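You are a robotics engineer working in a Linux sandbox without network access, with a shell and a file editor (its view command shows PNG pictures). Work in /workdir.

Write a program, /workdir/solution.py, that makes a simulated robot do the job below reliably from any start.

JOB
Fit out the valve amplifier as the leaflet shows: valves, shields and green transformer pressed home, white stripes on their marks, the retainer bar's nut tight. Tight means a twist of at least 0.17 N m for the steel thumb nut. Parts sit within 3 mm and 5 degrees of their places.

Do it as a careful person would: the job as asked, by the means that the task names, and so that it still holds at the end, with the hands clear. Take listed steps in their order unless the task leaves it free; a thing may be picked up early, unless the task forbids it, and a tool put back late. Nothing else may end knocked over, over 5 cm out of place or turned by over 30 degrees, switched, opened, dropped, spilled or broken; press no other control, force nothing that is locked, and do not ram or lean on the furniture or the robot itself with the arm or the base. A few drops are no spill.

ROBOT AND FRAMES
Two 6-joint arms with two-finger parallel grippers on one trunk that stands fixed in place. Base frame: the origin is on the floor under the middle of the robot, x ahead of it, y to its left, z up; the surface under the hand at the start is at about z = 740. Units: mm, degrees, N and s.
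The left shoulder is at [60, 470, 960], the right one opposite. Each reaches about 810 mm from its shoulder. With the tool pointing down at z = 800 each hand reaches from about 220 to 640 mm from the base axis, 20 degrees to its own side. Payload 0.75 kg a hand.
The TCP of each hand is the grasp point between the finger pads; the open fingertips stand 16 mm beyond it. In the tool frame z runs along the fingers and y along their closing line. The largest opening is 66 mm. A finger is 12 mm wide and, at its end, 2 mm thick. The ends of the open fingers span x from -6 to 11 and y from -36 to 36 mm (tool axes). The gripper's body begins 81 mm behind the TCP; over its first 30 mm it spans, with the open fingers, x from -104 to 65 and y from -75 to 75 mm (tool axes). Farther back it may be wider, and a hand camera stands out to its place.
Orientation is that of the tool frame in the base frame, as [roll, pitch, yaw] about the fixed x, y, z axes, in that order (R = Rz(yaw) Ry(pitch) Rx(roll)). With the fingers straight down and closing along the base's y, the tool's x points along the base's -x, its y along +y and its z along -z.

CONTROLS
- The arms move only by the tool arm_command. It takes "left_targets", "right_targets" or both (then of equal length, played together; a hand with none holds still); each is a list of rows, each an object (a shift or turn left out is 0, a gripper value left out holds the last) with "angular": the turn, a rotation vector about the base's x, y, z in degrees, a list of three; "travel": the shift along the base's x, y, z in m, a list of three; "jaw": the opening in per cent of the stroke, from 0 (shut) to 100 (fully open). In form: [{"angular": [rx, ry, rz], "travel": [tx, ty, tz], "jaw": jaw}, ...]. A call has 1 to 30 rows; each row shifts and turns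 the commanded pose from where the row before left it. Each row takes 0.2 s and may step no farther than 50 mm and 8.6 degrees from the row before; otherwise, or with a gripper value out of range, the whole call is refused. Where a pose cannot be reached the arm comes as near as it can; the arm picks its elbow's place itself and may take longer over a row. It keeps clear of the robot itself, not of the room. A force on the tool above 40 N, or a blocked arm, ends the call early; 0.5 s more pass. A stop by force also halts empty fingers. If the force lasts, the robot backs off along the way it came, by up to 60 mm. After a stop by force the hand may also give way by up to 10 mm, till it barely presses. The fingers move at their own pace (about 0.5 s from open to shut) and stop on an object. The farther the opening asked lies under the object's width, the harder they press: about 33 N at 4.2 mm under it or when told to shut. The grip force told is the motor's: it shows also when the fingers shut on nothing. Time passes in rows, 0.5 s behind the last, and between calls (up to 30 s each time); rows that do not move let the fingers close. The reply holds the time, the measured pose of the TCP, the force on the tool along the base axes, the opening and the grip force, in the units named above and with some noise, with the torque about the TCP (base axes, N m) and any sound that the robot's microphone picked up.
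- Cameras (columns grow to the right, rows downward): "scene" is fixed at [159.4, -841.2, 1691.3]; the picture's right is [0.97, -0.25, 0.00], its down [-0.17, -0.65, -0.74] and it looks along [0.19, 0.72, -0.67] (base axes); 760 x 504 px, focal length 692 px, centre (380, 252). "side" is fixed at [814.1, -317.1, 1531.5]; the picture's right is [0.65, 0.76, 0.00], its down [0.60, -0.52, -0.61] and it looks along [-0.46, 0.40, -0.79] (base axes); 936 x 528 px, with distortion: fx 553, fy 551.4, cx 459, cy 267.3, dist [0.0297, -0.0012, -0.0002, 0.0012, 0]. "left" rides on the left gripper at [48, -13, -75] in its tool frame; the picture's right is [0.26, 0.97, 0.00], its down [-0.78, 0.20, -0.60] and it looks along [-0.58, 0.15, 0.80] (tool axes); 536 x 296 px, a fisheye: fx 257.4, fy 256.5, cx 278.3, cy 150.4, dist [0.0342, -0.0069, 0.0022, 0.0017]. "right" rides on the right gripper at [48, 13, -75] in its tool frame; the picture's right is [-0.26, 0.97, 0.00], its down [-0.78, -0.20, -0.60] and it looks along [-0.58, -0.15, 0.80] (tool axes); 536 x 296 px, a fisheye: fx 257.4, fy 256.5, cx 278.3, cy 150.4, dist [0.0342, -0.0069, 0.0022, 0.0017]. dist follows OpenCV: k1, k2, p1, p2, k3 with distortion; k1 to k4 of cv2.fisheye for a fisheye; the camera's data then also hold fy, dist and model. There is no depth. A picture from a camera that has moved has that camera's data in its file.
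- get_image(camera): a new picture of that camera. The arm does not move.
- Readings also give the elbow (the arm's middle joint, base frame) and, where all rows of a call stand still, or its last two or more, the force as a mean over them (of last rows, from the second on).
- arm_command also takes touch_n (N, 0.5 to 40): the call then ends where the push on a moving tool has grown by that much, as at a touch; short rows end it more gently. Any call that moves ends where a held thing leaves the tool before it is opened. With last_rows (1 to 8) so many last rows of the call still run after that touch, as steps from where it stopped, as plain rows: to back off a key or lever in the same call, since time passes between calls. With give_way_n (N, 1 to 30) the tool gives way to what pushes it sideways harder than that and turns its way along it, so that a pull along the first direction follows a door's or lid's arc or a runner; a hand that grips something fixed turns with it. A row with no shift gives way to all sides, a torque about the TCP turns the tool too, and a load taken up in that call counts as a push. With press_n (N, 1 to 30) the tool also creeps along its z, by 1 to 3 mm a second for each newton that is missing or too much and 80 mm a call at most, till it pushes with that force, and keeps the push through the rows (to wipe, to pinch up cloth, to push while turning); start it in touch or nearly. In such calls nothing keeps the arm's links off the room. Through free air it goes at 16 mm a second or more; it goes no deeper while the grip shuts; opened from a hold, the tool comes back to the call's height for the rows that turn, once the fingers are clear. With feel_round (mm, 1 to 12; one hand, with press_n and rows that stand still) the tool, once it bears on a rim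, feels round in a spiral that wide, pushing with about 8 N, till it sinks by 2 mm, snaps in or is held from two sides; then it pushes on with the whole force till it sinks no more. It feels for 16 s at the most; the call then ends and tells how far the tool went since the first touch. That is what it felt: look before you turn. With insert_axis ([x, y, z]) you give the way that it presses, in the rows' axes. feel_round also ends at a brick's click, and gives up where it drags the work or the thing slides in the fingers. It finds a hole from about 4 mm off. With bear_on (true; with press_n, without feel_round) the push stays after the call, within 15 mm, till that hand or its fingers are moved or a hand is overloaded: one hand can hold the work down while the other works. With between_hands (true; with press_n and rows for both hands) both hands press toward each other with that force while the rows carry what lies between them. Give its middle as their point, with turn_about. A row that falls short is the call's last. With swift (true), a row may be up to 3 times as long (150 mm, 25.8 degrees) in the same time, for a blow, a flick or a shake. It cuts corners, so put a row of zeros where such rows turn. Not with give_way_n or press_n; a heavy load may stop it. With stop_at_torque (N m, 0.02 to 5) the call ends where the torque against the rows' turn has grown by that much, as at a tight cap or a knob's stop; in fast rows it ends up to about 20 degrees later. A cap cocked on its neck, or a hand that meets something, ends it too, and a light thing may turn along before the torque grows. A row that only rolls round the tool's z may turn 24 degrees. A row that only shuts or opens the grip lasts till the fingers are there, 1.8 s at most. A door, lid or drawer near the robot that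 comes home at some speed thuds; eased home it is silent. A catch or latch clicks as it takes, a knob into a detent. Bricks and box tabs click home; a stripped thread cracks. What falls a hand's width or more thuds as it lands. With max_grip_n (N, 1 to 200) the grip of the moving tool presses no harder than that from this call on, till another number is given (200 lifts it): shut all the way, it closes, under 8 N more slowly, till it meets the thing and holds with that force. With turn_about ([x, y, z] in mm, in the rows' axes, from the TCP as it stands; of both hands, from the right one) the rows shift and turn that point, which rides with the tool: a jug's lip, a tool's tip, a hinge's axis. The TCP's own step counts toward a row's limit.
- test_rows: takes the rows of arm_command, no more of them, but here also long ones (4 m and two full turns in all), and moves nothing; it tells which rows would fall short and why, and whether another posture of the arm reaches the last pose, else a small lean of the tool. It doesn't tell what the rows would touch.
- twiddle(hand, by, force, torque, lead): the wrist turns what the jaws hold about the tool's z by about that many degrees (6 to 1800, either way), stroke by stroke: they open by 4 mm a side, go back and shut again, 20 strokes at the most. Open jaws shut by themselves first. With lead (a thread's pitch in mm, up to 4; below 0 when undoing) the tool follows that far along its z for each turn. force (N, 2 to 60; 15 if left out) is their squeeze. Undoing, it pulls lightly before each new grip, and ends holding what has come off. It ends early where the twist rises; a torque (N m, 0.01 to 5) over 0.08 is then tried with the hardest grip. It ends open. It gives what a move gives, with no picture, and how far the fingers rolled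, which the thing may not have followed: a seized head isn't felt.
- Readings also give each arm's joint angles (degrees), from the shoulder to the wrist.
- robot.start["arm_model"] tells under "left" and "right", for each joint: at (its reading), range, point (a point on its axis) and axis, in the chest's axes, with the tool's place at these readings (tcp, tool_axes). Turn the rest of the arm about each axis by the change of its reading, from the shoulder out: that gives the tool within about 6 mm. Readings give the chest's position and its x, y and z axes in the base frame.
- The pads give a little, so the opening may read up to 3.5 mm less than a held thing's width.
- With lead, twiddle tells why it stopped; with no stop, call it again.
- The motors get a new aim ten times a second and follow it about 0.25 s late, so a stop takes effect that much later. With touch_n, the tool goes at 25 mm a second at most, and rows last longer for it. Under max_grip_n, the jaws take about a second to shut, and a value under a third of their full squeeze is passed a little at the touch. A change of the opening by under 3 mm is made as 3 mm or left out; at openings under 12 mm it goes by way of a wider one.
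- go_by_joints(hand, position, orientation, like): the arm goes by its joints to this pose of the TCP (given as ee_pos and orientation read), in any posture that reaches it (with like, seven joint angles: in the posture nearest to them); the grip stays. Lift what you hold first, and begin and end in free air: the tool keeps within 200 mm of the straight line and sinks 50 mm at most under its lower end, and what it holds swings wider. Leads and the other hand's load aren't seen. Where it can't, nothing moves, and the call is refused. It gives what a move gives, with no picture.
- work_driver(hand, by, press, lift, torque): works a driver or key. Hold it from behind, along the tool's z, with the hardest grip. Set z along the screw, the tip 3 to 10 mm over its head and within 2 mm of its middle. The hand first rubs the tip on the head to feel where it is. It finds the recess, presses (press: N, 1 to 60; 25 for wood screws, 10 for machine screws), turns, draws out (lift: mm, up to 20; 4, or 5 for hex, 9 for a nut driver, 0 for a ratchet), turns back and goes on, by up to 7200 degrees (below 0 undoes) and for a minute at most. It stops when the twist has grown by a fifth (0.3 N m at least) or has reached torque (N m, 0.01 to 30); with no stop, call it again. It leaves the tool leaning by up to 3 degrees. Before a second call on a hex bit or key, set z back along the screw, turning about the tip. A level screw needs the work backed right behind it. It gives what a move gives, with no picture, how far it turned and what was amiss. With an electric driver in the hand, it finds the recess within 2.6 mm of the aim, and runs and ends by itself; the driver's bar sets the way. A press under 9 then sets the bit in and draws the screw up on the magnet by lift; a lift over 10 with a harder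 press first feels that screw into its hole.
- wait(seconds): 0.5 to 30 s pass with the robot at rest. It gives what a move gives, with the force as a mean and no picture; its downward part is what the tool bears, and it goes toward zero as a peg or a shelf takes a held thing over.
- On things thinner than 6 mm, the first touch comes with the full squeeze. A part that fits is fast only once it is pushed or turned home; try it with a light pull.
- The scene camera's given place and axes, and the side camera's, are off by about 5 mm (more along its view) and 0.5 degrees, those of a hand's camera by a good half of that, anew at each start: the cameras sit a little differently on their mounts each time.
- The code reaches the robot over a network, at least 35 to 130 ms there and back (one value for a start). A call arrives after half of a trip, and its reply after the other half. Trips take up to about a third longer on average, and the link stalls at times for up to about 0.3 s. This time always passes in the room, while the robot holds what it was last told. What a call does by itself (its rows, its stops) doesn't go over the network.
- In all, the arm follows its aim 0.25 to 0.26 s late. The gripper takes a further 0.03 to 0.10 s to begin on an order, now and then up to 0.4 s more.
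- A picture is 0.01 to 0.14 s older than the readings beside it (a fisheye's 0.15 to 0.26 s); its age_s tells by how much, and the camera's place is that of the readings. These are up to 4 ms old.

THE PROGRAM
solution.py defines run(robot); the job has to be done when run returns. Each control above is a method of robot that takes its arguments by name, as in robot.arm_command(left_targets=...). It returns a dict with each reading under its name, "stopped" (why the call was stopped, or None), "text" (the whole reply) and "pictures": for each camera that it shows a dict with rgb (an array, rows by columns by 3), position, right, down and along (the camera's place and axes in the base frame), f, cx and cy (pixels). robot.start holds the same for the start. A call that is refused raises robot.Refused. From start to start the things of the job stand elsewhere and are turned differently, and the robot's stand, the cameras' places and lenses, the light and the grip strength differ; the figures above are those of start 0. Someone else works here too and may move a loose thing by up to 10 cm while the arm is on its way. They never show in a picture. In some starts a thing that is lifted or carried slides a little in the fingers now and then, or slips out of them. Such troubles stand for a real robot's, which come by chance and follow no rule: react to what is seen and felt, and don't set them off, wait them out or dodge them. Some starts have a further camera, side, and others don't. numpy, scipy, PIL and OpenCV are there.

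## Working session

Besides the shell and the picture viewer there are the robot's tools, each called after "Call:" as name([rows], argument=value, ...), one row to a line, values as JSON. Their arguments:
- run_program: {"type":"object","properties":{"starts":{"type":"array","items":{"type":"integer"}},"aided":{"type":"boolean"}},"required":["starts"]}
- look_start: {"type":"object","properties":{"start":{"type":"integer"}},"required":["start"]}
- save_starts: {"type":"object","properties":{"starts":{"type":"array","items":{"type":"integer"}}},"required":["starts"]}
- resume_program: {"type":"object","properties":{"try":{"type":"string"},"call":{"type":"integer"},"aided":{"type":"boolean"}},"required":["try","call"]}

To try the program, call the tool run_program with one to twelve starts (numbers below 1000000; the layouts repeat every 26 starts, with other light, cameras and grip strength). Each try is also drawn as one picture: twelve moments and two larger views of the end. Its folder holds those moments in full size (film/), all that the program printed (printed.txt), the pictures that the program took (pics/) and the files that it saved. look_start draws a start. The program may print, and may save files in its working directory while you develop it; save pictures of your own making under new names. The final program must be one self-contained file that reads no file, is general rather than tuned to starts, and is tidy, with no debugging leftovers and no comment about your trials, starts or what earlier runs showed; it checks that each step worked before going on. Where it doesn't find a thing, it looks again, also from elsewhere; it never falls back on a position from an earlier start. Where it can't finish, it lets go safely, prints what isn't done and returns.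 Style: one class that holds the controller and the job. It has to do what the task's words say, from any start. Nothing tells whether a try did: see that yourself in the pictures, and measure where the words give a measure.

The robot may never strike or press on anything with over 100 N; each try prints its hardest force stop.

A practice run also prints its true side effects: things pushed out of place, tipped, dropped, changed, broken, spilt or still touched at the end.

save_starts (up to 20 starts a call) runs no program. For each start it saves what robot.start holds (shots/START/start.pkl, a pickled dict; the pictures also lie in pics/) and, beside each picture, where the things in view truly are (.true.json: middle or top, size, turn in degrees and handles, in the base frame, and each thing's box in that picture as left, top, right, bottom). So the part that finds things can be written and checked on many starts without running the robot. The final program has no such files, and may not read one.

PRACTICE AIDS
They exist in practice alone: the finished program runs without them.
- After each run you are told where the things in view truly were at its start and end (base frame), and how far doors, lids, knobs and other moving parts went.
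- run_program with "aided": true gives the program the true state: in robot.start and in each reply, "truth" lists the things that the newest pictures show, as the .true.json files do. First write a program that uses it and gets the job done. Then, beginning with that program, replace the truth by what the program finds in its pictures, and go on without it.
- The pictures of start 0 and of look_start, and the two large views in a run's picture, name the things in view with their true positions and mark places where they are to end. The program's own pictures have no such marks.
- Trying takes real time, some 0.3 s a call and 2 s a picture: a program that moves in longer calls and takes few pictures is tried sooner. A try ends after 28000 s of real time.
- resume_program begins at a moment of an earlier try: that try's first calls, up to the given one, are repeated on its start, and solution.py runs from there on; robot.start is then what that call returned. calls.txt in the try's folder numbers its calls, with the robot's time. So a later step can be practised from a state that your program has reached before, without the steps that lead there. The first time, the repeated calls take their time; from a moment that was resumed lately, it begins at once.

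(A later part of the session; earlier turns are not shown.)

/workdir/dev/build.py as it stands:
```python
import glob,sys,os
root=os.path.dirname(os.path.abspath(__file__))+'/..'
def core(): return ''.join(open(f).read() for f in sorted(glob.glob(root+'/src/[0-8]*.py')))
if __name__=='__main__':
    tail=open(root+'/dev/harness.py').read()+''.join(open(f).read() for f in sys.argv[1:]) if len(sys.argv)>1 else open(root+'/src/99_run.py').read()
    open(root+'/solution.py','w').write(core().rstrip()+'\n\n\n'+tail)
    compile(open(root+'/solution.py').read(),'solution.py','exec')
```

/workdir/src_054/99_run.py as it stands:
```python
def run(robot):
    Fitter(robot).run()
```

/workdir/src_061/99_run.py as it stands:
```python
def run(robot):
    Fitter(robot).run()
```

```bash
cd /workdir/dev; cat e18.py; cat harness.py | head -220; python3 build.py e18.py
```

```text
def checkpoint(robot):
    import glob, re
    t = robot.start['t']; best = None
    for p in sorted(glob.glob(f'/workdir/runs/*_start{here()}/printed.txt'), reverse=True):
        for name, call, tt in re.findall(r'dump (\S+) call (\d+) t (\S+)', open(p).read()):
            if abs(float(tt) - t) < .051: return load(robot, os.path.dirname(p) + f'/{name}.pkl')
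def run(robot):
    watch(); t0 = time.time()
    if robot.start['t'] > 1:
        F, d = checkpoint(robot); upgrade(F)
        if not F.parts: F.take_stock(d['views'])
        if not F.failures: F.failures = dict.fromkeys(d['steps'], 0)
        F.failures = dict.fromkeys(F.failures, 0)
        del d
    else:
        F = Fitter(Spy(robot)); Log.quiet = True; views = F.survey(); dump(F, 'survey', views=views); Log.quiet = False; Log.views = []
        F.take_stock(views); del views
    try:
        F.work()
    except Exception:
        traceback.print_exc()
    dump(F, f'm{Log.k}', views=Log.views)
    F.withdraw()
    print('END', {k: v for k, v in F.failures.items() if v}, 'left', [s for s in F.failures if not F.filled(*s)], 'real %.0f cpu %.0f' % (time.time() - t0, time.process_time()))
import pickle, time, traceback, os
np.set_printoptions(precision=2, suppress=True, linewidth=170)
class Spy:
    def __init__(s, robot, first=0):
        s.r = robot; s.start = robot.start; s.Refused = robot.Refused; s.n = first; s.log = []; s.trace = None; s.truth = robot.start.get('truth')
    def __getattr__(s, name):
        def call(**kw):
            o = getattr(s.r, name)(**kw); s.n += 1
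            if 'heard' in o.get('text', ''): print('   HEARD', s.n, [l for l in o['text'].split('\n') if 'heard' in l])
            if o.get('stopped') and 'torque' not in o['stopped']: print('   STOPPED', s.n, o['stopped'][:90])
            if s.trace and name == 'arm_command': s.trace(o)
            if o.get('truth'): s.truth = o['truth']
            s.log.append((s.n, name, kw, {k: v for k, v in o.items() if k != 'pictures'}))
            return o
        return call
def slim(F, views):
    for v in views:
        v.layers = {}
def dump(F, name, **extra):
    d = {k: v for k, v in F.__dict__.items() if k != 'robot'}
    class P(pickle.Pickler):
        def reducer_override(self, o):
            if type(o) is Record and hasattr(o, 'layers'):
                st = dict(o.__dict__); st['layers'] = {}; st['rgb'] = np.clip(o.rgb, 0, 255).astype(np.uint8)
                return Record, (), st
            return NotImplemented
    P(open(name + '.pkl', 'wb')).dump(dict(state=d, call=F.robot.n, log=F.robot.log, **extra)); F.robot.log = []
    print('dump', name, 'call', F.robot.n, 't', F.reply['t'])
def load(robot, path):
    d = pickle.load(open(path, 'rb')); F = Fitter.__new__(Fitter); F.__dict__.update(d['state']); F.robot = Spy(robot, d['call'])
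    F.outlines = {}
    if not hasattr(F, 'field'): F.field = np.full(FIELD_SIZE, 99.0, np.float32)
    for a in F.arms.values():
        if not hasattr(a, 'aim'): a.aim = a.joints + a.lead; a.slid = np.zeros(6)
    for v in list(d.get('views', [])) + [s.view for s in F.sightings]:
        if v.rgb is not None: v.rgb = np.clip(np.rint(v.rgb), 0, 255).astype(np.uint8)
    return F, d
def truth_things(s):
    import glob, json
    th = {}
    for f in glob.glob(f'/workdir/shots/{s%26}/pics/*.true.json'):
        for t in json.load(open(f))['things']: th[(t['name'], tuple(t['centre']))] = t
    return list(th.values())
def from_truth(F, s):
    th = truth_things(s); a = [t for t in th if t['name'] == 'valve amplifier'][0]
    off = F.on_amp(0, 1, DECK)[:2] - a['centre'][:2]; F.parts = []; F.fixtures = []; F.body = F.body_cloud(); F.back = 680.
    for t in th:
        k = {'large valve': 'large', 'small valve': 'small', 'green transformer': 'green', 'valve shield': 'shield', 'steel thumb nut': 'nut', 'retainer bar': 'bar'}.get(t['name'])
        c = np.array(t['centre'], float) + [*off, 0]; z = t['size']
        if k and k != 'bar': F.parts.append(Record(kind=k, c=c, t=t, solid=np.array([*c[:2], 0, 0, 0, z[0] / 2 if t['tilt'] < 45 else 30, t['foot_top_z'][1]])))
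        elif k: F.parts.append(Record(kind=k, c=c, t=t, solid=np.array([*c[:2], t['yaw'], z[0] / 2, z[1] / 2, 0, t['foot_top_z'][1]])))
        elif t['name'] != 'valve amplifier': F.fixtures.append(np.array([*c[:2], t['yaw'], z[0] / 2, z[1] / 2, 0, t['foot_top_z'][1]]))
def recal(F):
    old = F.sightings; F.sightings = []
    for g in old: F.add_sighting(F.sight_amp(g.view, F.amp, (4, 2), (4, 2, 1.5)))
    F.calibrate(); F.calibrate()
def near(F, x, y): return min(F.parts, key=lambda p: np.hypot(p.c[0] - x, p.c[1] - y))
def closeup(F, arm, target, turn, lean, dist, off=22):
    target = np.array(target, float); axes = attitude(bearing(target - arm.shoulder) + turn, lean)
    for d in np.arange(dist, 300, 8.):
        place = target - axes @ (d * np.array([-np.sin(np.radians(off)), 0, np.cos(np.radians(off))]) + (48, 0, -75))
        if F.inverse(arm, place, axes)[1] < 580 and F.clearance(arm, place, axes, arm.gap, F.solids(arm.holds), arm.holds and arm.holds.cloud) > 12:
            return F.joints_for(arm, place, axes)
def show(F, arm, tag=''):
    p, A = F.tool_pose(arm); r = F.reply; s = arm.side
    extra = [l for l in r['text'].split('\n') if not any(k in l for k in ('_ee_pos', '_orientation', '_force', '_torque', '_gripper', 'joint angles', '_elbow', 'chest', 'mean force', 'joints allow', 'stopped in')) and not l.startswith('t:')]
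    print(f'{tag:10s} #{F.robot.n} t{r["t"]:.1f} pad', p + A @ PAD, 'lean %.1f roll %.1f head %.1f' % (np.degrees(np.arccos(-A[2, 2])), np.degrees(A[2, 1]), bearing(A[:, 1]) - 90), 'F', np.array(r[s + '_force']), 'tq %.1f %.1f Tz %.2f Tt %.2f' % (*tq_of(F, arm)[1:3], r[s + '_torque'][2], r[s + '_torque'] @ A[:, 2]), 'gap', arm.gap, r[s + '_gripper_force'], r['stopped'] or '', ' | '.join(extra))
def at(point, axes): return np.array(point, float) - axes @ PAD, axes
def lead_for(F, arm, force, point, joints=None):
    joints = arm.joints if joints is None else joints
    _, _, pts, dirs = F.forward(arm, joints + F.offsets(arm, joints))
    tq = np.sum(dirs * np.cross(point - pts, force), axis=1) / 1000
    return tq / STIFFNESS + np.clip(tq / STIFFNESS * 3, -FRICTION, FRICTION)
def tru(F, name):
    F.robot.get_image(camera='side')
    c = min((F.tool_pose(a)[0] for a in F.arms.values()), key=lambda p: p[2])
    for t in sorted([t for t in F.robot.truth if name in t['name']], key=lambda t: np.linalg.norm(t['centre'] - c))[:1]: print('   truth', t['name'], t['centre'], t['yaw'], t['tilt'], t['foot_top_z'])
def cloud_for(arm, F, c, r, z0, z1):
    p, A = F.tool_pose(arm); pts = np.vstack([F.circle((c[0], c[1], z), r, 8)[0] for z in np.linspace(z0, z1, 5)]); return (pts - p) @ A
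def slopes_of(F, arm, point):
    _, _, pts, dirs = F.forward(arm, arm.joints + F.offsets(arm, arm.joints))
    return np.radians(np.cross(dirs, point - pts).T)
def fine_change(F, arm, point, shift):
    S = slopes_of(F, arm, point) * (1, 1, 0, 1, 1, 0)
    return np.linalg.solve(S.T @ S + np.diag([0.05, 0.05, 1, 0.2, 0.05, 1]), S.T @ shift)
def bear(F, arm, point, base, force):
    tq = np.degrees(slopes_of(F, arm, point)).T @ (-UP * force) / 1000
    return base + tq / STIFFNESS + FRICTION * (0, 1, 0, 0, 0, 0)
def true_of(F, name, c):
    F.robot.get_image(camera='side')
    return sorted([t for t in F.robot.truth if name in t['name']], key=lambda t: np.linalg.norm(np.array(t['centre'][:2]) - c[:2]))[0]
def xpick(F, arm, p, heading, lean, h, gap, views, r):
    c = p.c[:2]; A = attitude(heading, lean); foot, top = p.t['foot_top_z']
    F.travel(arm, F.joints_for(arm, *at([*c, top + 30], A))); F.set_jaw(arm, gap)
    F.move(arm, *at([*c, foot + h], A)); F.settle(arm, PAD, np.array([*c, foot + h])); show(F, arm, 'at'); views.append(F.look(arm))
    F.set_jaw(arm, 0); show(F, arm, 'shut'); views.append(F.look(arm))
    p.cloud = cloud_for(arm, F, c, r, foot, top); arm.holds = p; h = F.spot(arm)[2] - foot
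    F.move(arm, *at([*c, foot + h + 60], A)); show(F, arm, 'up'); views.append(F.look(arm))
    return h
def xseek(F, arm, s, G, drop=2.5, calls=8, force=2.5, grow=1.2, r0=1.0):
    base = arm.joints + fine_change(F, arm, s, G - F.spot(arm) - 2.5 * UP)
    F.send(arm, [bear(F, arm, s, base, 1.5)], rest=2); out = [F.spot(arm) - G]; k = 0
    while F.spot(arm)[2] > G[2] - drop and k < calls:
        aims = []
        for u in np.arange(4 * k, 4 * k + 4) + 1:
            ch = fine_change(F, arm, s, (r0 + u / 12 * grow) * compass(np.array(u * 30.)))
            aims.append(bear(F, arm, s, base, force) + ch + np.sign(ch) * FRICTION * (1, 0, 0, 1, 1, 0) * .7)
        F.send(arm, aims); k += 1; out.append(F.spot(arm) - G)
    print('   seek', *[o.round(1) for o in out])
def xpress(F, arm, s, name, forces=(4, 8, 12, 15, 18, 21, 24, 27, 30)):
    base = arm.joints.copy()
    for f in forces:
        F.send(arm, [bear(F, arm, s, base, f)], rest=2); show(F, arm, f'f{f}')
        if 'heard' in F.reply['text'] or F.reply['stopped']: break
    tru(F, name)
    F.send(arm, [arm.joints], rest=2); show(F, arm, 'relax')
def parts_from_truth(F):
    for p in F.parts:
        t = p.t; p.frame = spin(2, t['yaw']); p.foot = np.array([*p.c[:2], t['foot_top_z'][0]]); p.solid = F.solid_of(p.kind, p.foot, p.frame); p.home = None
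def xmove(F, p, foot, frame, views, skip=()):
    so = F.solids(p); src = F.grip_tables(p.kind, p.foot, p.frame, so)
    so2 = F.solids(p, *skip); so2 = so2[(np.hypot(*(so2[:, :2] - foot[:2]).T) > 2) | (so2[:, 6] < 803) | (p.kind == 'bar')]
    dst = F.grip_tables(p.kind, foot, frame, so2); m = F.best_move(src, dst); arm = m.arm; sh = SHAPES[p.kind]
    i, j = m.source.merit[m.index].argmax(), m.target.merit[m.index].argmax()
    P, A = m.source.places[m.index][i], m.source.axes[m.index][i]; P2, A2 = m.target.places[m.index][j], m.target.axes[m.index][j]
    print(p.kind, arm.side, 'merit %.1f' % m.merit, sh.grips[m.index[0]], LEANS[m.index[1]], bearing(A[:, 1]) - 90, bearing(A2[:, 1]) - 90)
    pad = np.array([PAD[0], 0, sh.depth])
    F.travel(arm, F.joints_for(arm, *F.raised(arm, F.joints_for(arm, P, A), P[2] + sh.height - sh.grips[m.index[0]][1] + 30))); F.set_jaw(arm, 2 * sh.radius + 16); views.append(F.look(arm))
    F.move(arm, P + 6 * UP, A); F.settle(arm, pad, P + A @ pad); show(F, arm, 'at'); views.append(F.look(arm))
    F.set_jaw(arm, 0); show(F, arm, 'shut'); views.append(F.look(arm))
    P, A1 = F.tool_pose(arm); p.cloud = (p.foot + F.cloud_of(p.kind) @ p.frame.T - P) @ A1; arm.holds = p
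    p.infoot = (p.foot - P) @ A1; p.infoot[1] = 0
    F.move(arm, *F.raised(arm, arm.joints, P[2] + 50)); views.append(F.look(arm))
    return arm, A2
def xhover(F, arm, p, goal, A, views, name, up=25):
    F.travel(arm, F.joints_for(arm, goal + up * UP - A @ p.infoot, A), rest=2); views.append(F.look(arm))
    F.move(arm, goal + 4 * UP - A @ p.infoot, A); F.settle(arm, p.infoot, goal + 3 * UP, 0.4); show(F, arm, 'near'); views.append(F.look(arm)); tru(F, name)
    return F.spot(arm) - 3 * UP
def xdone(F, arm, p, foot, frame, views, name):
    F.set_jaw(arm, 2 * SHAPES[p.kind].radius + 12); arm.holds = None; p.foot, p.frame = foot, frame; p.solid = F.solid_of(p.kind, foot, frame); views.append(F.look(arm))
    F.move(arm, *F.raised(arm, arm.joints, p.solid[6] + 40)); tru(F, name); views.append(F.look(arm))
def orbit(F, arm, centre, angle, step=5., rise=0., start=None):
    joints = arm.joints if start is None else start; P, A = F.tool_pose(arm, joints); path = []
    n = int(abs(angle) / step) + 1
    for u in np.arange(1, n + 1) / n:
        R = spin(2, angle * u); joints = F.joints_for(arm, centre + R @ (P - centre) + UP * rise * u, R @ A, joints); path.append(joints)
    return path
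def xset(F, arm, p, foot, A, views, name):
    G = xhover(F, arm, p, foot, A, views, name)
    for k in range(4):
        pass; show(F, arm, 'down')
        if F.spot(arm)[2] < G[2] + .7: break
    tru(F, name); F.send(arm, [arm.joints]); xdone(F, arm, p, foot, np.eye(3), views, name)
def xinsert(F, arm, p, q, A, views, name, press=True):
    s = F.on_amp(*q, RIM + 1); G = xhover(F, arm, p, s, A, views, name)
    xseek(F, arm, s, G); show(F, arm, 'sought'); tru(F, name); views.append(F.look(arm))
    if press: xpress(F, arm, s, name)

def tracer(F, arm):
    def t(o):
        keep = (arm.joints, F.reply); F.take_readings(o); show(F, arm, '  .'); arm.joints, F.reply = keep
    F.robot.trace = t

def tq_of(F, arm):
    P, A, pts, dirs = F.forward(arm, arm.joints); r = F.reply
    return -np.sum(dirs * (np.array(r[arm.side + '_torque']) + np.cross(P - 200 * A[:, 2] - pts, r[arm.side + '_force']) / 1000), 1)


def fmt(x, n=1): return np.array2string(np.round(np.asarray(x, float), n), separator=',').replace(' ', '')
class Log:
    depth = 0; views = []; quiet = False; nut = False; k = 0; cap = 6; fit = Record(share=0., change=np.zeros(6))
def watch():
    def hook(name, after, before=None):
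        f = getattr(Fitter, name)
        def g(self, *a, **k):
            n = getattr(self.robot, 'n', 0); st = before(self, *a, **k) if before else None
            try: r = f(self, *a, **k)
            except Trouble as e: print(f'  {name} raised: {e}'); raise
            m = after(self, r, st, *a, **k)
            if m and not Log.quiet: print(f'  #{self.robot.n} {name}({self.robot.n - n}) {m}')
            return r
        setattr(Fitter, name, g)
    def look(F, r, st, arm): Log.views.append(r); r.tag = len(Log.views) - 1; r.held = None
    hook('look', look)
    def nm(F, r, st, kind, spot):
        if r.merit < -90: return f'==== {kind} {spot}: {r.part.kind} at {fmt(r.part.foot, 0)} NO MOVE'
        ax = r.part.frame.T @ r.axes
        return f'==== {kind} {spot}: {r.part.kind} at {fmt(r.part.foot, 0)} {r.arm.side} merit {r.merit:.1f} lean {np.degrees(np.arctan2(np.cross(ax[:, 1], UP) @ ax[:, 2], -ax[2, 2])):.0f} head {bearing(r.axes[:, 1]) - 90:.0f} h {((r.place + r.axes @ PAD - r.part.foot) @ r.part.frame)[2]:.0f} aside {r.aside and fmt(r.aside[0], 0)} t {F.reply["t"]:.0f}'
    hook('next_move', nm)
    def cf(F, r, st, part, views, steps):
        views[-1].held = (part.kind, part.foot, part.frame)
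        return f'v{views[-1].tag} score {part.score:.2f} moved {fmt(part.foot - st)} z {part.foot[2]:.1f} tilt {fmt(np.degrees(part.frame[:2, 2]))}'
    hook('confirm', cf, lambda F, part, views, steps: part.foot)
    def fit(F, r, st, *a, **k): Log.fit0 = getattr(Log, 'fit', r); Log.fit = r
    hook('fit', fit)
    def ins(F, r, st, arm, carried=True):
        p = arm.holds; r.held = (p.kind, p.foot, p.frame)
        return f'v{r.tag} share {Log.fit0.share:.2f}/{Log.fit.share:.2f} change {fmt((Log.fit0 if carried else Log.fit).change[:5])} gap {arm.gap}' + (f' SLIP {fmt(p.gripped[0] - st[0])}' if p.gripped is not st else '')
    hook('inspect', ins, lambda F, arm, *a: arm.holds.gripped)
    hook('read_stripe', lambda F, r, st, part, *a: part.kind in STRIPES and f'doubt {part.doubt:.1f} dir {bearing(part.frame[:, 0]):.1f} true {tdir(F, part)}')
    def sa(F, r, st, *a, **k): Log.sight = r
    hook('sight_amp', sa)
    def sg(F, r, st, views):
        r = views[-1].amp = views[-1].arm.amp
        return f'fit {Log.fit.share:.2f} share {Log.sight.share:.2f} n {Log.sight.count} off {fmt(r[0] - F.amp[0])} {fmt(untwist(r[1] @ F.amp[1].T))}' + err(F, views[-1].arm, r)
    def err(F, arm, amp):
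        p = arm.holds; T = F.robot.truth
        if not T or not p: return ''
        a = [t for t in T if t['name'] == 'valve amplifier']; foot, frame = F.held_pose(arm); c = foot + frame[:, 2] * SHAPES[p.kind].height / 2
        q = sorted([t for t in T if NAMES[p.kind].split()[0] in t['name']], key=lambda t: np.linalg.norm(t['centre'] - c))
        if not a or not q: return ''
        a, q = a[0], q[0]; tr = spin(2, -a['yaw']) @ (np.array(q['centre']) - [*a['centre'][:2], DECK]) + (0, 1, 0); es = (c - amp[0]) @ amp[1]
        return f' | true-est (tool x,y,z) {fmt((amp[1] @ (tr - es)) @ spin(2, bearing(F.tool_pose(arm)[1][:, 1]) - 90))} tilt {q["tilt"]} est {fmt(np.degrees((amp[1].T @ frame)[:2, 2]))}'
    hook('sight_again', sg)
    def se(F, r, st, arm, point, goal, within=1.2, height=1.8):
        m = F.spot(arm, point) - goal
        if np.hypot(*m[:2]) > within or abs(m[2]) > height: return 'MISS ' + fmt(m)
    hook('settle', se)
    hook('touch_down', lambda F, r, st, arm, point, goal, *a: fmt(F.spot(arm, point) - goal))
    hook('regrip', lambda F, r, st, arm, foot, frame, angle: f'{angle:.0f} gap {arm.gap}')
```

Call:
run_program(starts=[6,32,58], aided=true)

```text
start 6: the program ran to its end; ended at 838 s after 395 calls; force stops 0; side effects: none; picture: runs/064_start6/film.png
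truly, at the start (base frame, mm): valve amplifier middle [526.0, 155.0, 822.0], turned -85.0 degrees; retainer bar middle [341.0, -123.0, 756.0], turned -88.0 degrees; large valve middle [647.0, 65.0, 787.0], turned 175.0 degrees; large valve middle [313.0, 41.0, 787.0], turned -3.0 degrees; small valve middle [611.0, -5.0, 750.0], turned 80.0 degrees; small valve middle [406.0, -135.0, 750.0], turned 92.0 degrees; small valve middle [394.0, -23.0, 751.0], turned 39.0 degrees; green transformer middle [449.0, -80.0, 781.0], turned -73.0 degrees; valve shield middle [368.0, 260.0, 773.0], turned 15.0 degrees; valve shield middle [349.0, 184.0, 773.0], turned 149.0 degrees; valve shield middle [403.0, 75.0, 773.0], turned 41.0 degrees; steel thumb nut middle [362.0, 26.0, 747.0], turned 74.0 degrees; wooden rest middle [341.0, -123.0, 746.0], turned 2.0 degrees; valve rack middle [528.0, -61.0, 751.0], turned -98.0 degrees; short cream block middle [380.0, 313.0, 752.0], turned -90.0 degrees; orange block middle [460.0, 313.0, 765.0], turned -94.0 degrees
truly, at the end (base frame, mm): valve amplifier middle [526.0, 155.0, 822.0], turned -85.0 degrees; retainer bar middle [341.0, -123.0, 756.0], turned -88.0 degrees; large valve middle [647.0, 65.0, 787.0], turned 175.0 degrees; large valve middle [573.0, 85.0, 840.0], turned -86.0 degrees; small valve middle [611.0, -5.0, 750.0], turned 80.0 degrees; small valve middle [482.0, 177.0, 824.0], turned -121.0 degrees; small valve middle [487.0, 125.0, 824.0], turned -68.0 degrees; green transformer middle [492.0, 71.0, 823.0], turned -85.0 degrees; valve shield middle [368.0, 260.0, 773.0], turned 15.0 degrees; valve shield middle [349.0, 184.0, 773.0], turned 149.0 degrees; valve shield middle [403.0, 75.0, 773.0],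 turned 41.0 degrees; steel thumb nut middle [362.0, 26.0, 747.0], turned 74.0 degrees; teal block middle [460.0, 387.0, 777.0], turned -98.0 degrees; short cream block middle [380.0, 387.0, 752.0], turned -97.0 degrees; tall brown block middle [540.0, 387.0, 790.0], turned -97.0 degrees; short cream block middle [380.0, 313.0, 752.0], turned -90.0 degrees
ved [1.6,-0.7,-2.1] z 740.0 tilt [0.1,0.3]
  #364 confirm(0) v1 score 1.11 moved [-0.2,0.2,0.3] z 740.3 tilt [0.1,0.6]
  #367 inspect(1) v2 share 0.87/0.87 change [0.1,-0.5,0.,0.1,-0.1] gap 19.5
  #369 inspect(1) v3 share 0.82/0.82 change [0.1,-0.1,0.,0.1,-0.1] gap 19.5
  #369 sight_again(0) fit 0.82 share 0.76 n 97 off [0.,-0.,-0.5] [-1.5,-0.2,0.2] | true-est (tool x,y,z) [-0.,-0.5,-1.3] tilt 1 est [1.5,-0.]
  #371 inspect(1) v4 share 0.69/0.69 change [0.,0.1,0.2,0.,-0.] gap 19.5
  #371 sight_again(0) fit 0.69 share 0.72 n 167 off [-0.2,0.3,-0.1] [-1.6,0.,0.2] | true-est (tool x,y,z) [0.1,0.1,-1.2] tilt 1 est [0.3,0.]
  #377 aim_over(5) [-0.1,-0.8,1.1]
  #379 touch_down(2) [-0.2,-0.2,-0.4]
  #381 touch_down(2) [0.4,-0.2,2.5]
  #381 land(9) True [0.3,0.3,-4.]
  #383 touch_down(2) [0.2,-0.1,1.9]
   HEARD 387 ['heard: snap']
  #387 press(4) True [0.3,0.1,-1.3] turn -165.4 from -164.8
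  #390 advance(35) state vaam:822/-85 lava:840/-86 smva:824 smva:824 grtr:823/-85
dump m12 call 390 t 769.0
  #390 next_move(0) ==== small (-78.0, -41.0): small at [582.,-8.,751.] right merit -18.5 lean 115 head -9 h 25 aside [408.,-117.,750.] t 769
  advance raised: neither hand can take the small valve to its place
small valve: neither hand can take the small valve to its place
dump m13 call 391 t 801.2
  #391 next_move(0) ==== small (-78.0, -41.0): small at [582.,-8.,751.] right merit -18.5 lean 115 head -9 h 25 aside [408.,-117.,750.] t 801
  advance raised: neither hand can take the small valve to its place
small valve: neither hand can take the small valve to its place
Traceback (most recent call last):
  File "solution.py", line 2494, in run
    F.work()
    ~~~~~~^^
  File "solution.py", line 2182, in work
    self.advance(*step)
    ~~~~~~~~~~~~^^^^^^^
  File "solution.py", line 2387, in g
    n = getattr(self.robot, 'n', 0); st = before(self, *a, **k) if before else None
                                          ~~~~~~^^^^^^^^^^^^^^^
  File "solution.py", line 2445, in pre
    if sum(F.failures.values()) > Log.cap: raise RuntimeError('cap')
                                           ^^^^^^^^^^^^^^^^^^^^^^^^^
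RuntimeError: cap
dump m14 call 391 t 801.2
END {('large', (74.0, 41.0)): 1, ('green', (80.0, -41.0)): 1, ('large', (0.0, 41.0)): 3, ('small', (-78.0, -41.0)): 2} left [('large', (0.0, 41.0)), ('small', (-78.0, -41.0)), ('shield', (26.0, -41.0)), ('shield', (-26.0, -41.0)), ('shield', (-78.0, -41.0)), ('bar', (37.0, 41.0)), ('nut', (37.0, 41.0))] real 1241 cpu 327

start 32: the program ran to its end; ended at 657 s after 315 calls; force stops 0; side effects: none; picture: runs/064_start32/film.png
truly, at the start (base frame, mm): valve amplifier middle [526.0, 155.0, 822.0], turned -85.0 degrees; retainer bar middle [341.0, -123.0, 756.0], turned -88.0 degrees; large valve middle [647.0, 65.0, 787.0], turned 175.0 degrees; large valve middle [313.0, 41.0, 787.0], turned -3.0 degrees; small valve middle [611.0, -5.0, 750.0], turned 80.0 degrees; small valve middle [406.0, -135.0, 750.0], turned 92.0 degrees; small valve middle [394.0, -23.0, 751.0], turned 39.0 degrees; green transformer middle [449.0, -80.0, 781.0], turned -73.0 degrees; valve shield middle [368.0, 260.0, 773.0], turned 15.0 degrees; valve shield middle [349.0, 184.0, 773.0], turned 149.0 degrees; valve shield middle [403.0, 75.0, 773.0], turned 41.0 degrees; steel thumb nut middle [362.0, 26.0, 747.0], turned 74.0 degrees; orange block middle [460.0, 313.0, 765.0], turned -94.0 degrees; teal block middle [460.0, 387.0, 777.0], turned -98.0 degrees; short cream block middle [380.0, 313.0, 752.0], turned -90.0 degrees; tall brown block middle [540.0, 387.0, 790.0], turned -97.0 degrees
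truly, at the end (base frame, mm): valve amplifier middle [526.0, 155.0, 822.0], turned -85.0 degrees; retainer bar middle [341.0, -123.0, 756.0], turned -88.0 degrees; large valve middle [647.0, 65.0, 787.0], turned 175.0 degrees; large valve middle [573.0, 85.0, 840.0], turned -86.0 degrees; small valve middle [611.0, -5.0, 750.0], turned 80.0 degrees; small valve middle [487.0, 125.0, 824.0], turned -102.0 degrees; small valve middle [477.0, 229.0, 824.0], turned -119.0 degrees; green transformer middle [492.0, 71.0, 823.0], turned -83.0 degrees; valve shield middle [368.0, 260.0, 773.0], turned 15.0 degrees; valve shield middle [349.0, 184.0, 773.0], turned 149.0 degrees; valve shield middle [403.0, 75.0, 773.0], turned 41.0 degrees; steel thumb nut middle [362.0, 26.0, 747.0], turned 74.0 degrees; teal block middle [460.0, 387.0, 777.0], turned -98.0 degrees; short cream block middle [380.0, 387.0, 752.0], turned -97.0 degrees; tall brown block middle [540.0, 387.0, 790.0], turned -97.0 degrees; short cream block middle [380.0, 313.0, 752.0], turned -90.0 degrees
m8 call 311 t 620.6
  #311 next_move(0) ==== small (-26.0, -41.0): small at [584.,-8.,752.] right merit -18.8 lean 120 head -11 h 25 aside [408.,-117.,750.] t 621
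  advance raised: neither hand can take the small valve to its place
small valve: neither hand can take the small valve to its place
dump m9 call 311 t 620.6
  #311 next_move(0) ==== small (-26.0, -41.0): small at [584.,-8.,752.] right merit -18.8 lean 120 head -11 h 25 aside [408.,-117.,750.] t 621
  advance raised: neither hand can take the small valve to its place
small valve: neither hand can take the small valve to its place
dump m10 call 311 t 620.6
  #311 lookout(0) large left score -8.12
  #311 next_move(0) ==== large (0.0, 41.0): large at [646.,59.,740.] left merit -13.5 lean 50 head -57 h 44 aside [388.,-75.,740.] t 621
  advance raised: neither hand can take the large valve to its place
large valve: neither hand can take the large valve to its place
dump m11 call 311 t 620.6
  #311 lookout(0) large left score -8.12
  #311 next_move(0) ==== large (0.0, 41.0): large at [646.,59.,740.] left merit -13.5 lean 50 head -57 h 44 aside [388.,-75.,740.] t 621
  advance raised: neither hand can take the large valve to its place
large valve: neither hand can take the large valve to its place
dump m12 call 311 t 620.6
  #311 lookout(0) large left score -8.12
  #311 next_move(0) ==== large (0.0, 41.0): large at [646.,59.,740.] left merit -13.5 lean 50 head -57 h 44 aside [388.,-75.,740.] t 621
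  advance raised: neither hand can take the large valve to its place
large valve: neither hand can take the large valve to its place
Traceback (most recent call last):
  File "solution.py", line 2494, in run
    F.work()
    ~~~~~~^^
  File "solution.py", line 2182, in work
    self.advance(*step)
    ~~~~~~~~~~~~^^^^^^^
  File "solution.py", line 2387, in g
    n = getattr(self.robot, 'n', 0); st = before(self, *a, **k) if before else None
                                          ~~~~~~^^^^^^^^^^^^^^^
  File "solution.py", line 2445, in pre
    if sum(F.failures.values()) > Log.cap: raise RuntimeError('cap')
                                           ^^^^^^^^^^^^^^^^^^^^^^^^^
RuntimeError: cap
dump m13 call 311 t 620.6
END {('large', (74.0, 41.0)): 1, ('small', (-26.0, -41.0)): 3, ('large', (0.0, 41.0)): 3} left [('small', (-26.0, -41.0)), ('large', (0.0, 41.0)), ('shield', (26.0, -41.0)), ('shield', (-78.0, -41.0)), ('shield', (-26.0, -41.0)), ('bar', (37.0, 41.0)), ('nut', (37.0, 41.0))] real 1037 cpu 314

start 58: the program ran to its end; ended at 963 s after 489 calls; force stops 2, the hardest at 40 N; side effects: va large1 on the floor; picture: runs/064_start58/film.png
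truly, at the start (base frame, mm): valve amplifier middle [526.0, 154.0, 822.0], turned -85.0 degrees; retainer bar middle [341.0, -123.0, 756.0], turned -88.0 degrees; large valve middle [647.0, 65.0, 787.0], turned 175.0 degrees; large valve middle [313.0, 41.0, 787.0], turned -3.0 degrees; small valve middle [611.0, -5.0, 750.0], turned 80.0 degrees; small valve middle [406.0, -136.0, 750.0], turned 92.0 degrees; small valve middle [394.0, -23.0, 751.0], turned 39.0 degrees; green transformer middle [449.0, -80.0, 781.0], turned -73.0 degrees; valve shield middle [368.0, 260.0, 773.0], turned 15.0 degrees; valve shield middle [349.0, 184.0, 773.0], turned 149.0 degrees; valve shield middle [403.0, 75.0, 773.0], turned 41.0 degrees; steel thumb nut middle [362.0, 26.0, 747.0], turned 74.0 degrees; wooden rest middle [341.0, -123.0, 746.0], turned 2.0 degrees; valve rack middle [528.0, -61.0, 751.0], turned -98.0 degrees; short cream block middle [380.0, 313.0, 752.0], turned -90.0 degrees; orange block middle [460.0, 313.0, 765.0], turned -94.0 degrees
truly, at the end (base frame, mm): valve amplifier middle [517.0, 155.0, 822.0], turned -88.0 degrees; retainer bar middle [341.0, -123.0, 756.0], turned -88.0 degrees; large valve middle [557.0, 157.0, 840.0], turned -87.0 degrees; large valve middle [94.0, -334.0, 17.0], turned -1.0 degrees; small valve middle [611.0, -5.0, 750.0], turned 80.0 degrees; small valve middle [474.0, 180.0, 824.0], turned -126.0 degrees; small valve middle [476.0, 128.0, 824.0], turned 74.0 degrees; green transformer middle [478.0, 74.0, 823.0], turned -85.0 degrees; valve shield middle [368.0, 260.0, 773.0], turned 15.0 degrees; valve shield middle [349.0, 184.0, 773.0], turned 149.0 degrees; valve shield middle [403.0, 75.0, 773.0], turned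 41.0 degrees; steel thumb nut middle [362.0, 26.0, 747.0], turned 74.0 degrees; teal block middle [460.0, 387.0, 777.0], turned -98.0 degrees; short cream block middle [380.0, 387.0, 752.0], turned -97.0 degrees; tall brown block middle [540.0, 387.0, 790.0], turned -97.0 degrees; short cream block middle [380.0, 313.0, 752.0], turned -90.0 degrees
d [2.4,-6.,-2.5] z 740.0 tilt [0.2,0.2]
  #459 confirm(0) v1 score 1.14 moved [-0.4,0.6,0.7] z 740.7 tilt [0.2,0.5]
  #462 inspect(1) v2 share 0.86/0.86 change [0.1,0.8,-0.,0.7,-0.1] gap 19.4
  #464 inspect(1) v3 share 0.74/0.74 change [0.2,0.6,-0.1,0.6,-0.1] gap 19.4
  #464 sight_again(0) fit 0.74 share 0.74 n 108 off [0.5,0.,-0.5] [0.,0.,0.1] | true-est (tool x,y,z) [0.2,0.4,-0.5] tilt 0 est [-0.1,0.1]
  #466 inspect(1) v4 share 0.81/0.81 change [-0.,0.9,-0.1,-0.1,-0.] gap 19.4
  #466 sight_again(0) fit 0.81 share 0.65 n 166 off [0.1,0.3,-0.1] [0.3,0.1,-0.1] | true-est (tool x,y,z) [0.1,-1.,0.1] tilt 0 est [-0.5,0.1]
  #469 aim_over(2) [1.4,-1.,3.5]
  #471 touch_down(2) [-0.7,0.5,-0.1]
  #474 touch_down(3) [0.4,-0.5,1.7]
  #474 land(7) True [-0.1,-0.3,-4.8]
  #476 touch_down(2) [0.8,-0.,1.6]
   HEARD 481 ['heard: snap']
  #481 press(5) True [0.6,0.5,-1.4] turn -156.6 from -156.8
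  #484 advance(34) state vaam:822/-88 lava:840/-87 smva:824 smva:824 grtr:823/-85
dump m13 call 484 t 894.8
  #484 next_move(0) ==== small (-78.0, -41.0): small at [585.,-8.,749.] right merit -20.5 lean 130 head -10 h 24 aside [328.,-53.,750.] t 895
  advance raised: neither hand can take the small valve to its place
small valve: neither hand can take the small valve to its place
dump m14 call 485 t 927.0
  #485 next_move(0) ==== small (-78.0, -41.0): small at [585.,-8.,749.] right merit -20.5 lean 130 head -10 h 24 aside [328.,-53.,750.] t 927
  advance raised: neither hand can take the small valve to its place
small valve: neither hand can take the small valve to its place
Traceback (most recent call last):
  File "solution.py", line 2494, in run
    F.work()
    ~~~~~~^^
  File "solution.py", line 2182, in work
    self.advance(*step)
    ~~~~~~~~~~~~^^^^^^^
  File "solution.py", line 2387, in g
    n = getattr(self.robot, 'n', 0); st = before(self, *a, **k) if before else None
                                          ~~~~~~^^^^^^^^^^^^^^^
  File "solution.py", line 2445, in pre
    if sum(F.failures.values()) > Log.cap: raise RuntimeError('cap')
                                           ^^^^^^^^^^^^^^^^^^^^^^^^^
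RuntimeError: cap
dump m15 call 485 t 927.0
END {('large', (74.0, 41.0)): 3, ('green', (80.0, -41.0)): 1, ('large', (0.0, 41.0)): 1, ('small', (-78.0, -41.0)): 2} left [('large', (74.0, 41.0)), ('small', (-78.0, -41.0)), ('shield', (26.0, -41.0)), ('shield', (-26.0, -41.0)), ('shield', (-78.0, -41.0)), ('bar', (37.0, 41.0)), ('nut', (37.0, 41.0))] real 1403 cpu 296
```

```bash
cd /workdir; for s in 58 6 32; do echo "--- $s"; grep "====\|raised\|STOPPED\|END\|HEARD.*\(pop\|thud\)\|SLIP\|stripe_miss\|state" runs/064_start$s/printed.txt | grep -v "torque grew" | cut -c1-170; done
```

```text
--- 58
  #73 next_move(0) ==== large (74.0, 41.0): large at [311.,39.,740.] left merit 6.6 lean 40 head 3 h 74 aside None t 135
   HEARD 87 ['heard: thud, thud, thud']
   STOPPED 87 stopped in row 6 (left hand): the held thing left the tool; the commanded pose is now the 
  advance raised: the left arm was stopped: stopped in row 6 (left hand): the held thing left the tool; the commanded pose is now the measured one
  inspect raised: the large valve slipped out of the fingers
  advance raised: the large valve slipped out of the fingers
  #162 next_move(0) ==== large (74.0, 41.0): large at [648.,58.,740.] left merit -6.7 lean 45 head -19 h 74 aside [328.,-25.,740.] t 262
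   STOPPED 189 stopped in row 5 (left hand): the force on the tool passed its limit at 40 N (the readings
  advance raised: the left arm was stopped: stopped in row 5 (left hand): the force on the tool passed its limit at 40 N (the readings are from after the stop); the comma
   STOPPED 192 stopped in row 2 (left hand): the force on the tool passed its limit at 40 N (the readings
  advance raised: the left arm was stopped: stopped in row 2 (left hand): the force on the tool passed its limit at 40 N (the readings are from after the stop); the comma
  #204 advance(10) state vaam:822/-88
  #208 next_move(0) ==== green (80.0, -41.0): green at [447.,-85.,752.] left merit 9.8 lean 35 head -38 h 54 aside None t 350
  #246 stripe_miss(2) 2.3 fit 0.92 true 3.0
  #246 advance(42) state vaam:822/-88 grtr:823/-85
  #246 next_move(0) ==== small (26.0, -41.0): small at [378.,-6.,748.] left merit 4.6 lean 100 head -53 h 26 aside [328.,3.,750.] t 405
  #269 advance(23) state vaam:822/-88 grtr:823/-85
  #269 next_move(0) ==== small (26.0, -41.0): small at [329.,2.,751.] right merit 7.2 lean 60 head -90 h 37 aside [388.,-25.,740.] t 465
  #287 inspect(1) v3 share 0.63/0.78 change [0.1,-0.9,-0.2,-0.3,-0.] gap 19.4 SLIP [4.,-0.4,-1.]
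  #295 advance(26) state vaam:822/-88 grtr:823/-85
  #295 next_move(0) ==== small (26.0, -41.0): small at [390.,-26.,742.] left merit 10.4 lean 20 head 5 h 43 aside None t 539
  #332 advance(37) state vaam:822/-88 smva:824 grtr:823/-85
  #339 next_move(0) ==== large (0.0, 41.0): large at [331.,97.,740.] left merit 10.5 lean 25 head 44 h 59 aside None t 638
  sight_again raised: the amplifier is not where it was
  advance raised: the amplifier is not where it was
  #422 stripe_miss(2) 1.2 fit 0.74 true 1.0
  #422 advance(63) state vaam:822/-88 lava:840/-87 smva:824 grtr:823/-85
  #422 next_move(0) ==== small (-26.0, -41.0): small at [379.,-141.,747.] right merit 3.6 lean 60 head 2 h 29 aside [328.,85.,740.] t 754
  #450 advance(28) state vaam:822/-88 lava:840/-87 smva:824 grtr:823/-85
  #450 next_move(0) ==== small (-26.0, -41.0): small at [331.,85.,743.] left merit 10.5 lean 15 head -111 h 43 aside None t 829
  #484 advance(34) state vaam:822/-88 lava:840/-87 smva:824 smva:824 grtr:823/-85
  #484 next_move(0) ==== small (-78.0, -41.0): small at [585.,-8.,749.] right merit -20.5 lean 130 head -10 h 24 aside [328.,-53.,750.] t 895
  advance raised: neither hand can take the small valve to its place
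  #485 next_move(0) ==== small (-78.0, -41.0): small at [585.,-8.,749.] right merit -20.5 lean 130 head -10 h 24 aside [328.,-53.,750.] t 927
  advance raised: neither hand can take the small valve to its place
END {('large', (74.0, 41.0)): 3, ('green', (80.0, -41.0)): 1, ('large', (0.0, 41.0)): 1, ('small', (-78.0, -41.0)): 2} left [('large', (74.0, 41.0)), ('small', (-78.0, -4
--- 6
  #73 next_move(0) ==== large (74.0, 41.0): large at [647.,58.,740.] left merit -5.7 lean 45 head -18 h 74 aside [408.,25.,740.] t 134
  advance raised: the fingers met something over a large valve
  #83 next_move(0) ==== large (74.0, 41.0): large at [312.,39.,740.] left merit 6.6 lean 40 head 3 h 74 aside None t 163
  #124 stripe_miss(2) -0.9 fit 0.69 true -1.0
  #124 advance(41) state vaam:822/-85 lava:840/-86
  #128 next_move(0) ==== green (80.0, -41.0): green at [446.,-84.,752.] left merit 9.9 lean 35 head -32 h 54 aside None t 246
  advance raised: the green transformer did not snap in
  #202 next_move(0) ==== green (80.0, -41.0): green at [493.,66.,792.] left merit 10.1 lean 15 head -4 h 42 aside None t 341
  #226 stripe_miss(2) 0.4 fit 0.83 true 0.0
  #226 advance(26) state vaam:822/-85 lava:840/-86 grtr:823/-85
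  #226 next_move(0) ==== small (26.0, -41.0): small at [379.,-5.,748.] right merit 4.7 lean -100 head -234 h 26 aside [328.,3.,750.] t 371
  #253 advance(27) state vaam:822/-85 lava:840/-86 grtr:823/-85
  #253 next_move(0) ==== small (26.0, -41.0): small at [329.,2.,752.] right merit 8.2 lean 60 head -90 h 29 aside [328.,85.,740.] t 441
  #269 inspect(1) v3 share 0.59/0.81 change [-0.3,0.2,0.2,-0.5,-0.1] gap 19.5 SLIP [2.4,0.3,-0.1]
  #279 advance(26) state vaam:822/-85 lava:840/-86 grtr:823/-85
  #279 next_move(0) ==== small (26.0, -41.0): small at [329.,86.,742.] left merit 10.4 lean 20 head -116 h 43 aside None t 515
  #321 advance(42) state vaam:822/-85 lava:840/-86 smva:824 grtr:823/-85
  #321 next_move(0) ==== large (0.0, 41.0): large at [649.,58.,740.] left merit -11.7 lean 50 head -55 h 44 aside [398.,-5.,740.] t 604
  settle raised: the left hand is held up by something
  advance raised: the left hand is held up by something
  #328 next_move(0) ==== large (0.0, 41.0): large at [648.,58.,740.] left merit -13.3 lean 50 head -55 h 44 aside [398.,-5.,740.] t 625
  advance raised: neither hand can take the large valve to its place
  #328 next_move(0) ==== large (0.0, 41.0): large at [648.,58.,740.] left merit -13.3 lean 50 head -55 h 44 aside [398.,-5.,740.] t 625
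  advance raised: neither hand can take the large valve to its place
  #328 next_move(0) ==== small (-26.0, -41.0): small at [379.,-140.,749.] right merit 4.5 lean 65 head -0 h 29 aside [328.,85.,740.] t 625
  #355 advance(27) state vaam:822/-85 lava:840/-86 smva:824 grtr:823/-85
  #355 next_move(0) ==== small (-26.0, -41.0): small at [328.,85.,742.] left merit 10.5 lean 15 head -116 h 43 aside None t 698
  #390 advance(35) state vaam:822/-85 lava:840/-86 smva:824 smva:824 grtr:823/-85
  #390 next_move(0) ==== small (-78.0, -41.0): small at [582.,-8.,751.] right merit -18.5 lean 115 head -9 h 25 aside [408.,-117.,750.] t 769
  advance raised: neither hand can take the small valve to its place
  #391 next_move(0) ==== small (-78.0, -41.0): small at [582.,-8.,751.] right merit -18.5 lean 115 head -9 h 25 aside [408.,-117.,750.] t 801
  advance raised: neither hand can take the small valve to its place
END {('large', (74.0, 41.0)): 1, ('green', (80.0, -41.0)): 1, ('large', (0.0, 41.0)): 3, ('small', (-78.0, -41.0)): 2} left [('large', (0.0, 41.0)), ('small', (-78.0, -41
--- 32
  #69 next_move(0) ==== large (74.0, 41.0): large at [648.,58.,740.] left merit -5.6 lean 55 head -57 h 59 aside [338.,105.,740.] t 116
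  settle raised: the left hand is held up by something
  advance raised: the left hand is held up by something
  #78 next_move(0) ==== large (74.0, 41.0): large at [311.,36.,740.] left merit 6.6 lean 40 head 4 h 74 aside None t 147
  #125 stripe_miss(2) -1.0 fit 0.69 true -1.0
  #125 advance(47) state vaam:822/-85 lava:840/-86
  #129 next_move(0) ==== green (80.0, -41.0): green at [447.,-83.,752.] left merit 9.8 lean 35 head -37 h 54 aside None t 236
  #172 stripe_miss(2) 1.5 fit 0.83 true 2.0
  #172 advance(47) state vaam:822/-85 lava:840/-86 grtr:823/-83
  #172 next_move(0) ==== small (26.0, -41.0): small at [379.,-140.,749.] right merit 4.1 lean 65 head 1 h 29 aside [328.,85.,740.] t 295
  #201 advance(29) state vaam:822/-85 lava:840/-86 grtr:823/-83
  #201 next_move(0) ==== small (26.0, -41.0): small at [327.,86.,742.] left merit 10.4 lean 20 head -115 h 43 aside None t 366
  #240 advance(39) state vaam:822/-85 lava:840/-86 smva:824 grtr:823/-83
  #240 next_move(0) ==== small (-78.0, -41.0): small at [377.,-6.,751.] right merit 2.8 lean 65 head -52 h 29 aside [328.,85.,740.] t 444
  #274 advance(34) state vaam:822/-85 lava:840/-86 smva:824 grtr:823/-83
  #274 next_move(0) ==== small (-78.0, -41.0): small at [328.,86.,743.] left merit 10.5 lean 15 head -115 h 43 aside None t 518
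  #310 advance(36) state vaam:822/-85 lava:840/-86 smva:824 smva:824 grtr:823/-83
  #310 next_move(0) ==== small (-26.0, -41.0): small at [584.,-8.,752.] right merit -18.8 lean 120 head -11 h 25 aside [408.,-117.,750.] t 588
  advance raised: neither hand can take the small valve to its place
  #311 next_move(0) ==== small (-26.0, -41.0): small at [584.,-8.,752.] right merit -18.8 lean 120 head -11 h 25 aside [408.,-117.,750.] t 621
  advance raised: neither hand can take the small valve to its place
  #311 next_move(0) ==== small (-26.0, -41.0): small at [584.,-8.,752.] right merit -18.8 lean 120 head -11 h 25 aside [408.,-117.,750.] t 621
  advance raised: neither hand can take the small valve to its place
  #311 next_move(0) ==== large (0.0, 41.0): large at [646.,59.,740.] left merit -13.5 lean 50 head -57 h 44 aside [388.,-75.,740.] t 621
  advance raised: neither hand can take the large valve to its place
  #311 next_move(0) ==== large (0.0, 41.0): large at [646.,59.,740.] left merit -13.5 lean 50 head -57 h 44 aside [388.,-75.,740.] t 621
  advance raised: neither hand can take the large valve to its place
  #311 next_move(0) ==== large (0.0, 41.0): large at [646.,59.,740.] left merit -13.5 lean 50 head -57 h 44 aside [388.,-75.,740.] t 621
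  advance raised: neither hand can take the large valve to its place
END {('large', (74.0, 41.0)): 1, ('small', (-26.0, -41.0)): 3, ('large', (0.0, 41.0)): 3} left [('small', (-26.0, -41.0)), ('large', (0.0, 41.0)), ('shield', (26.0, -41.0
```

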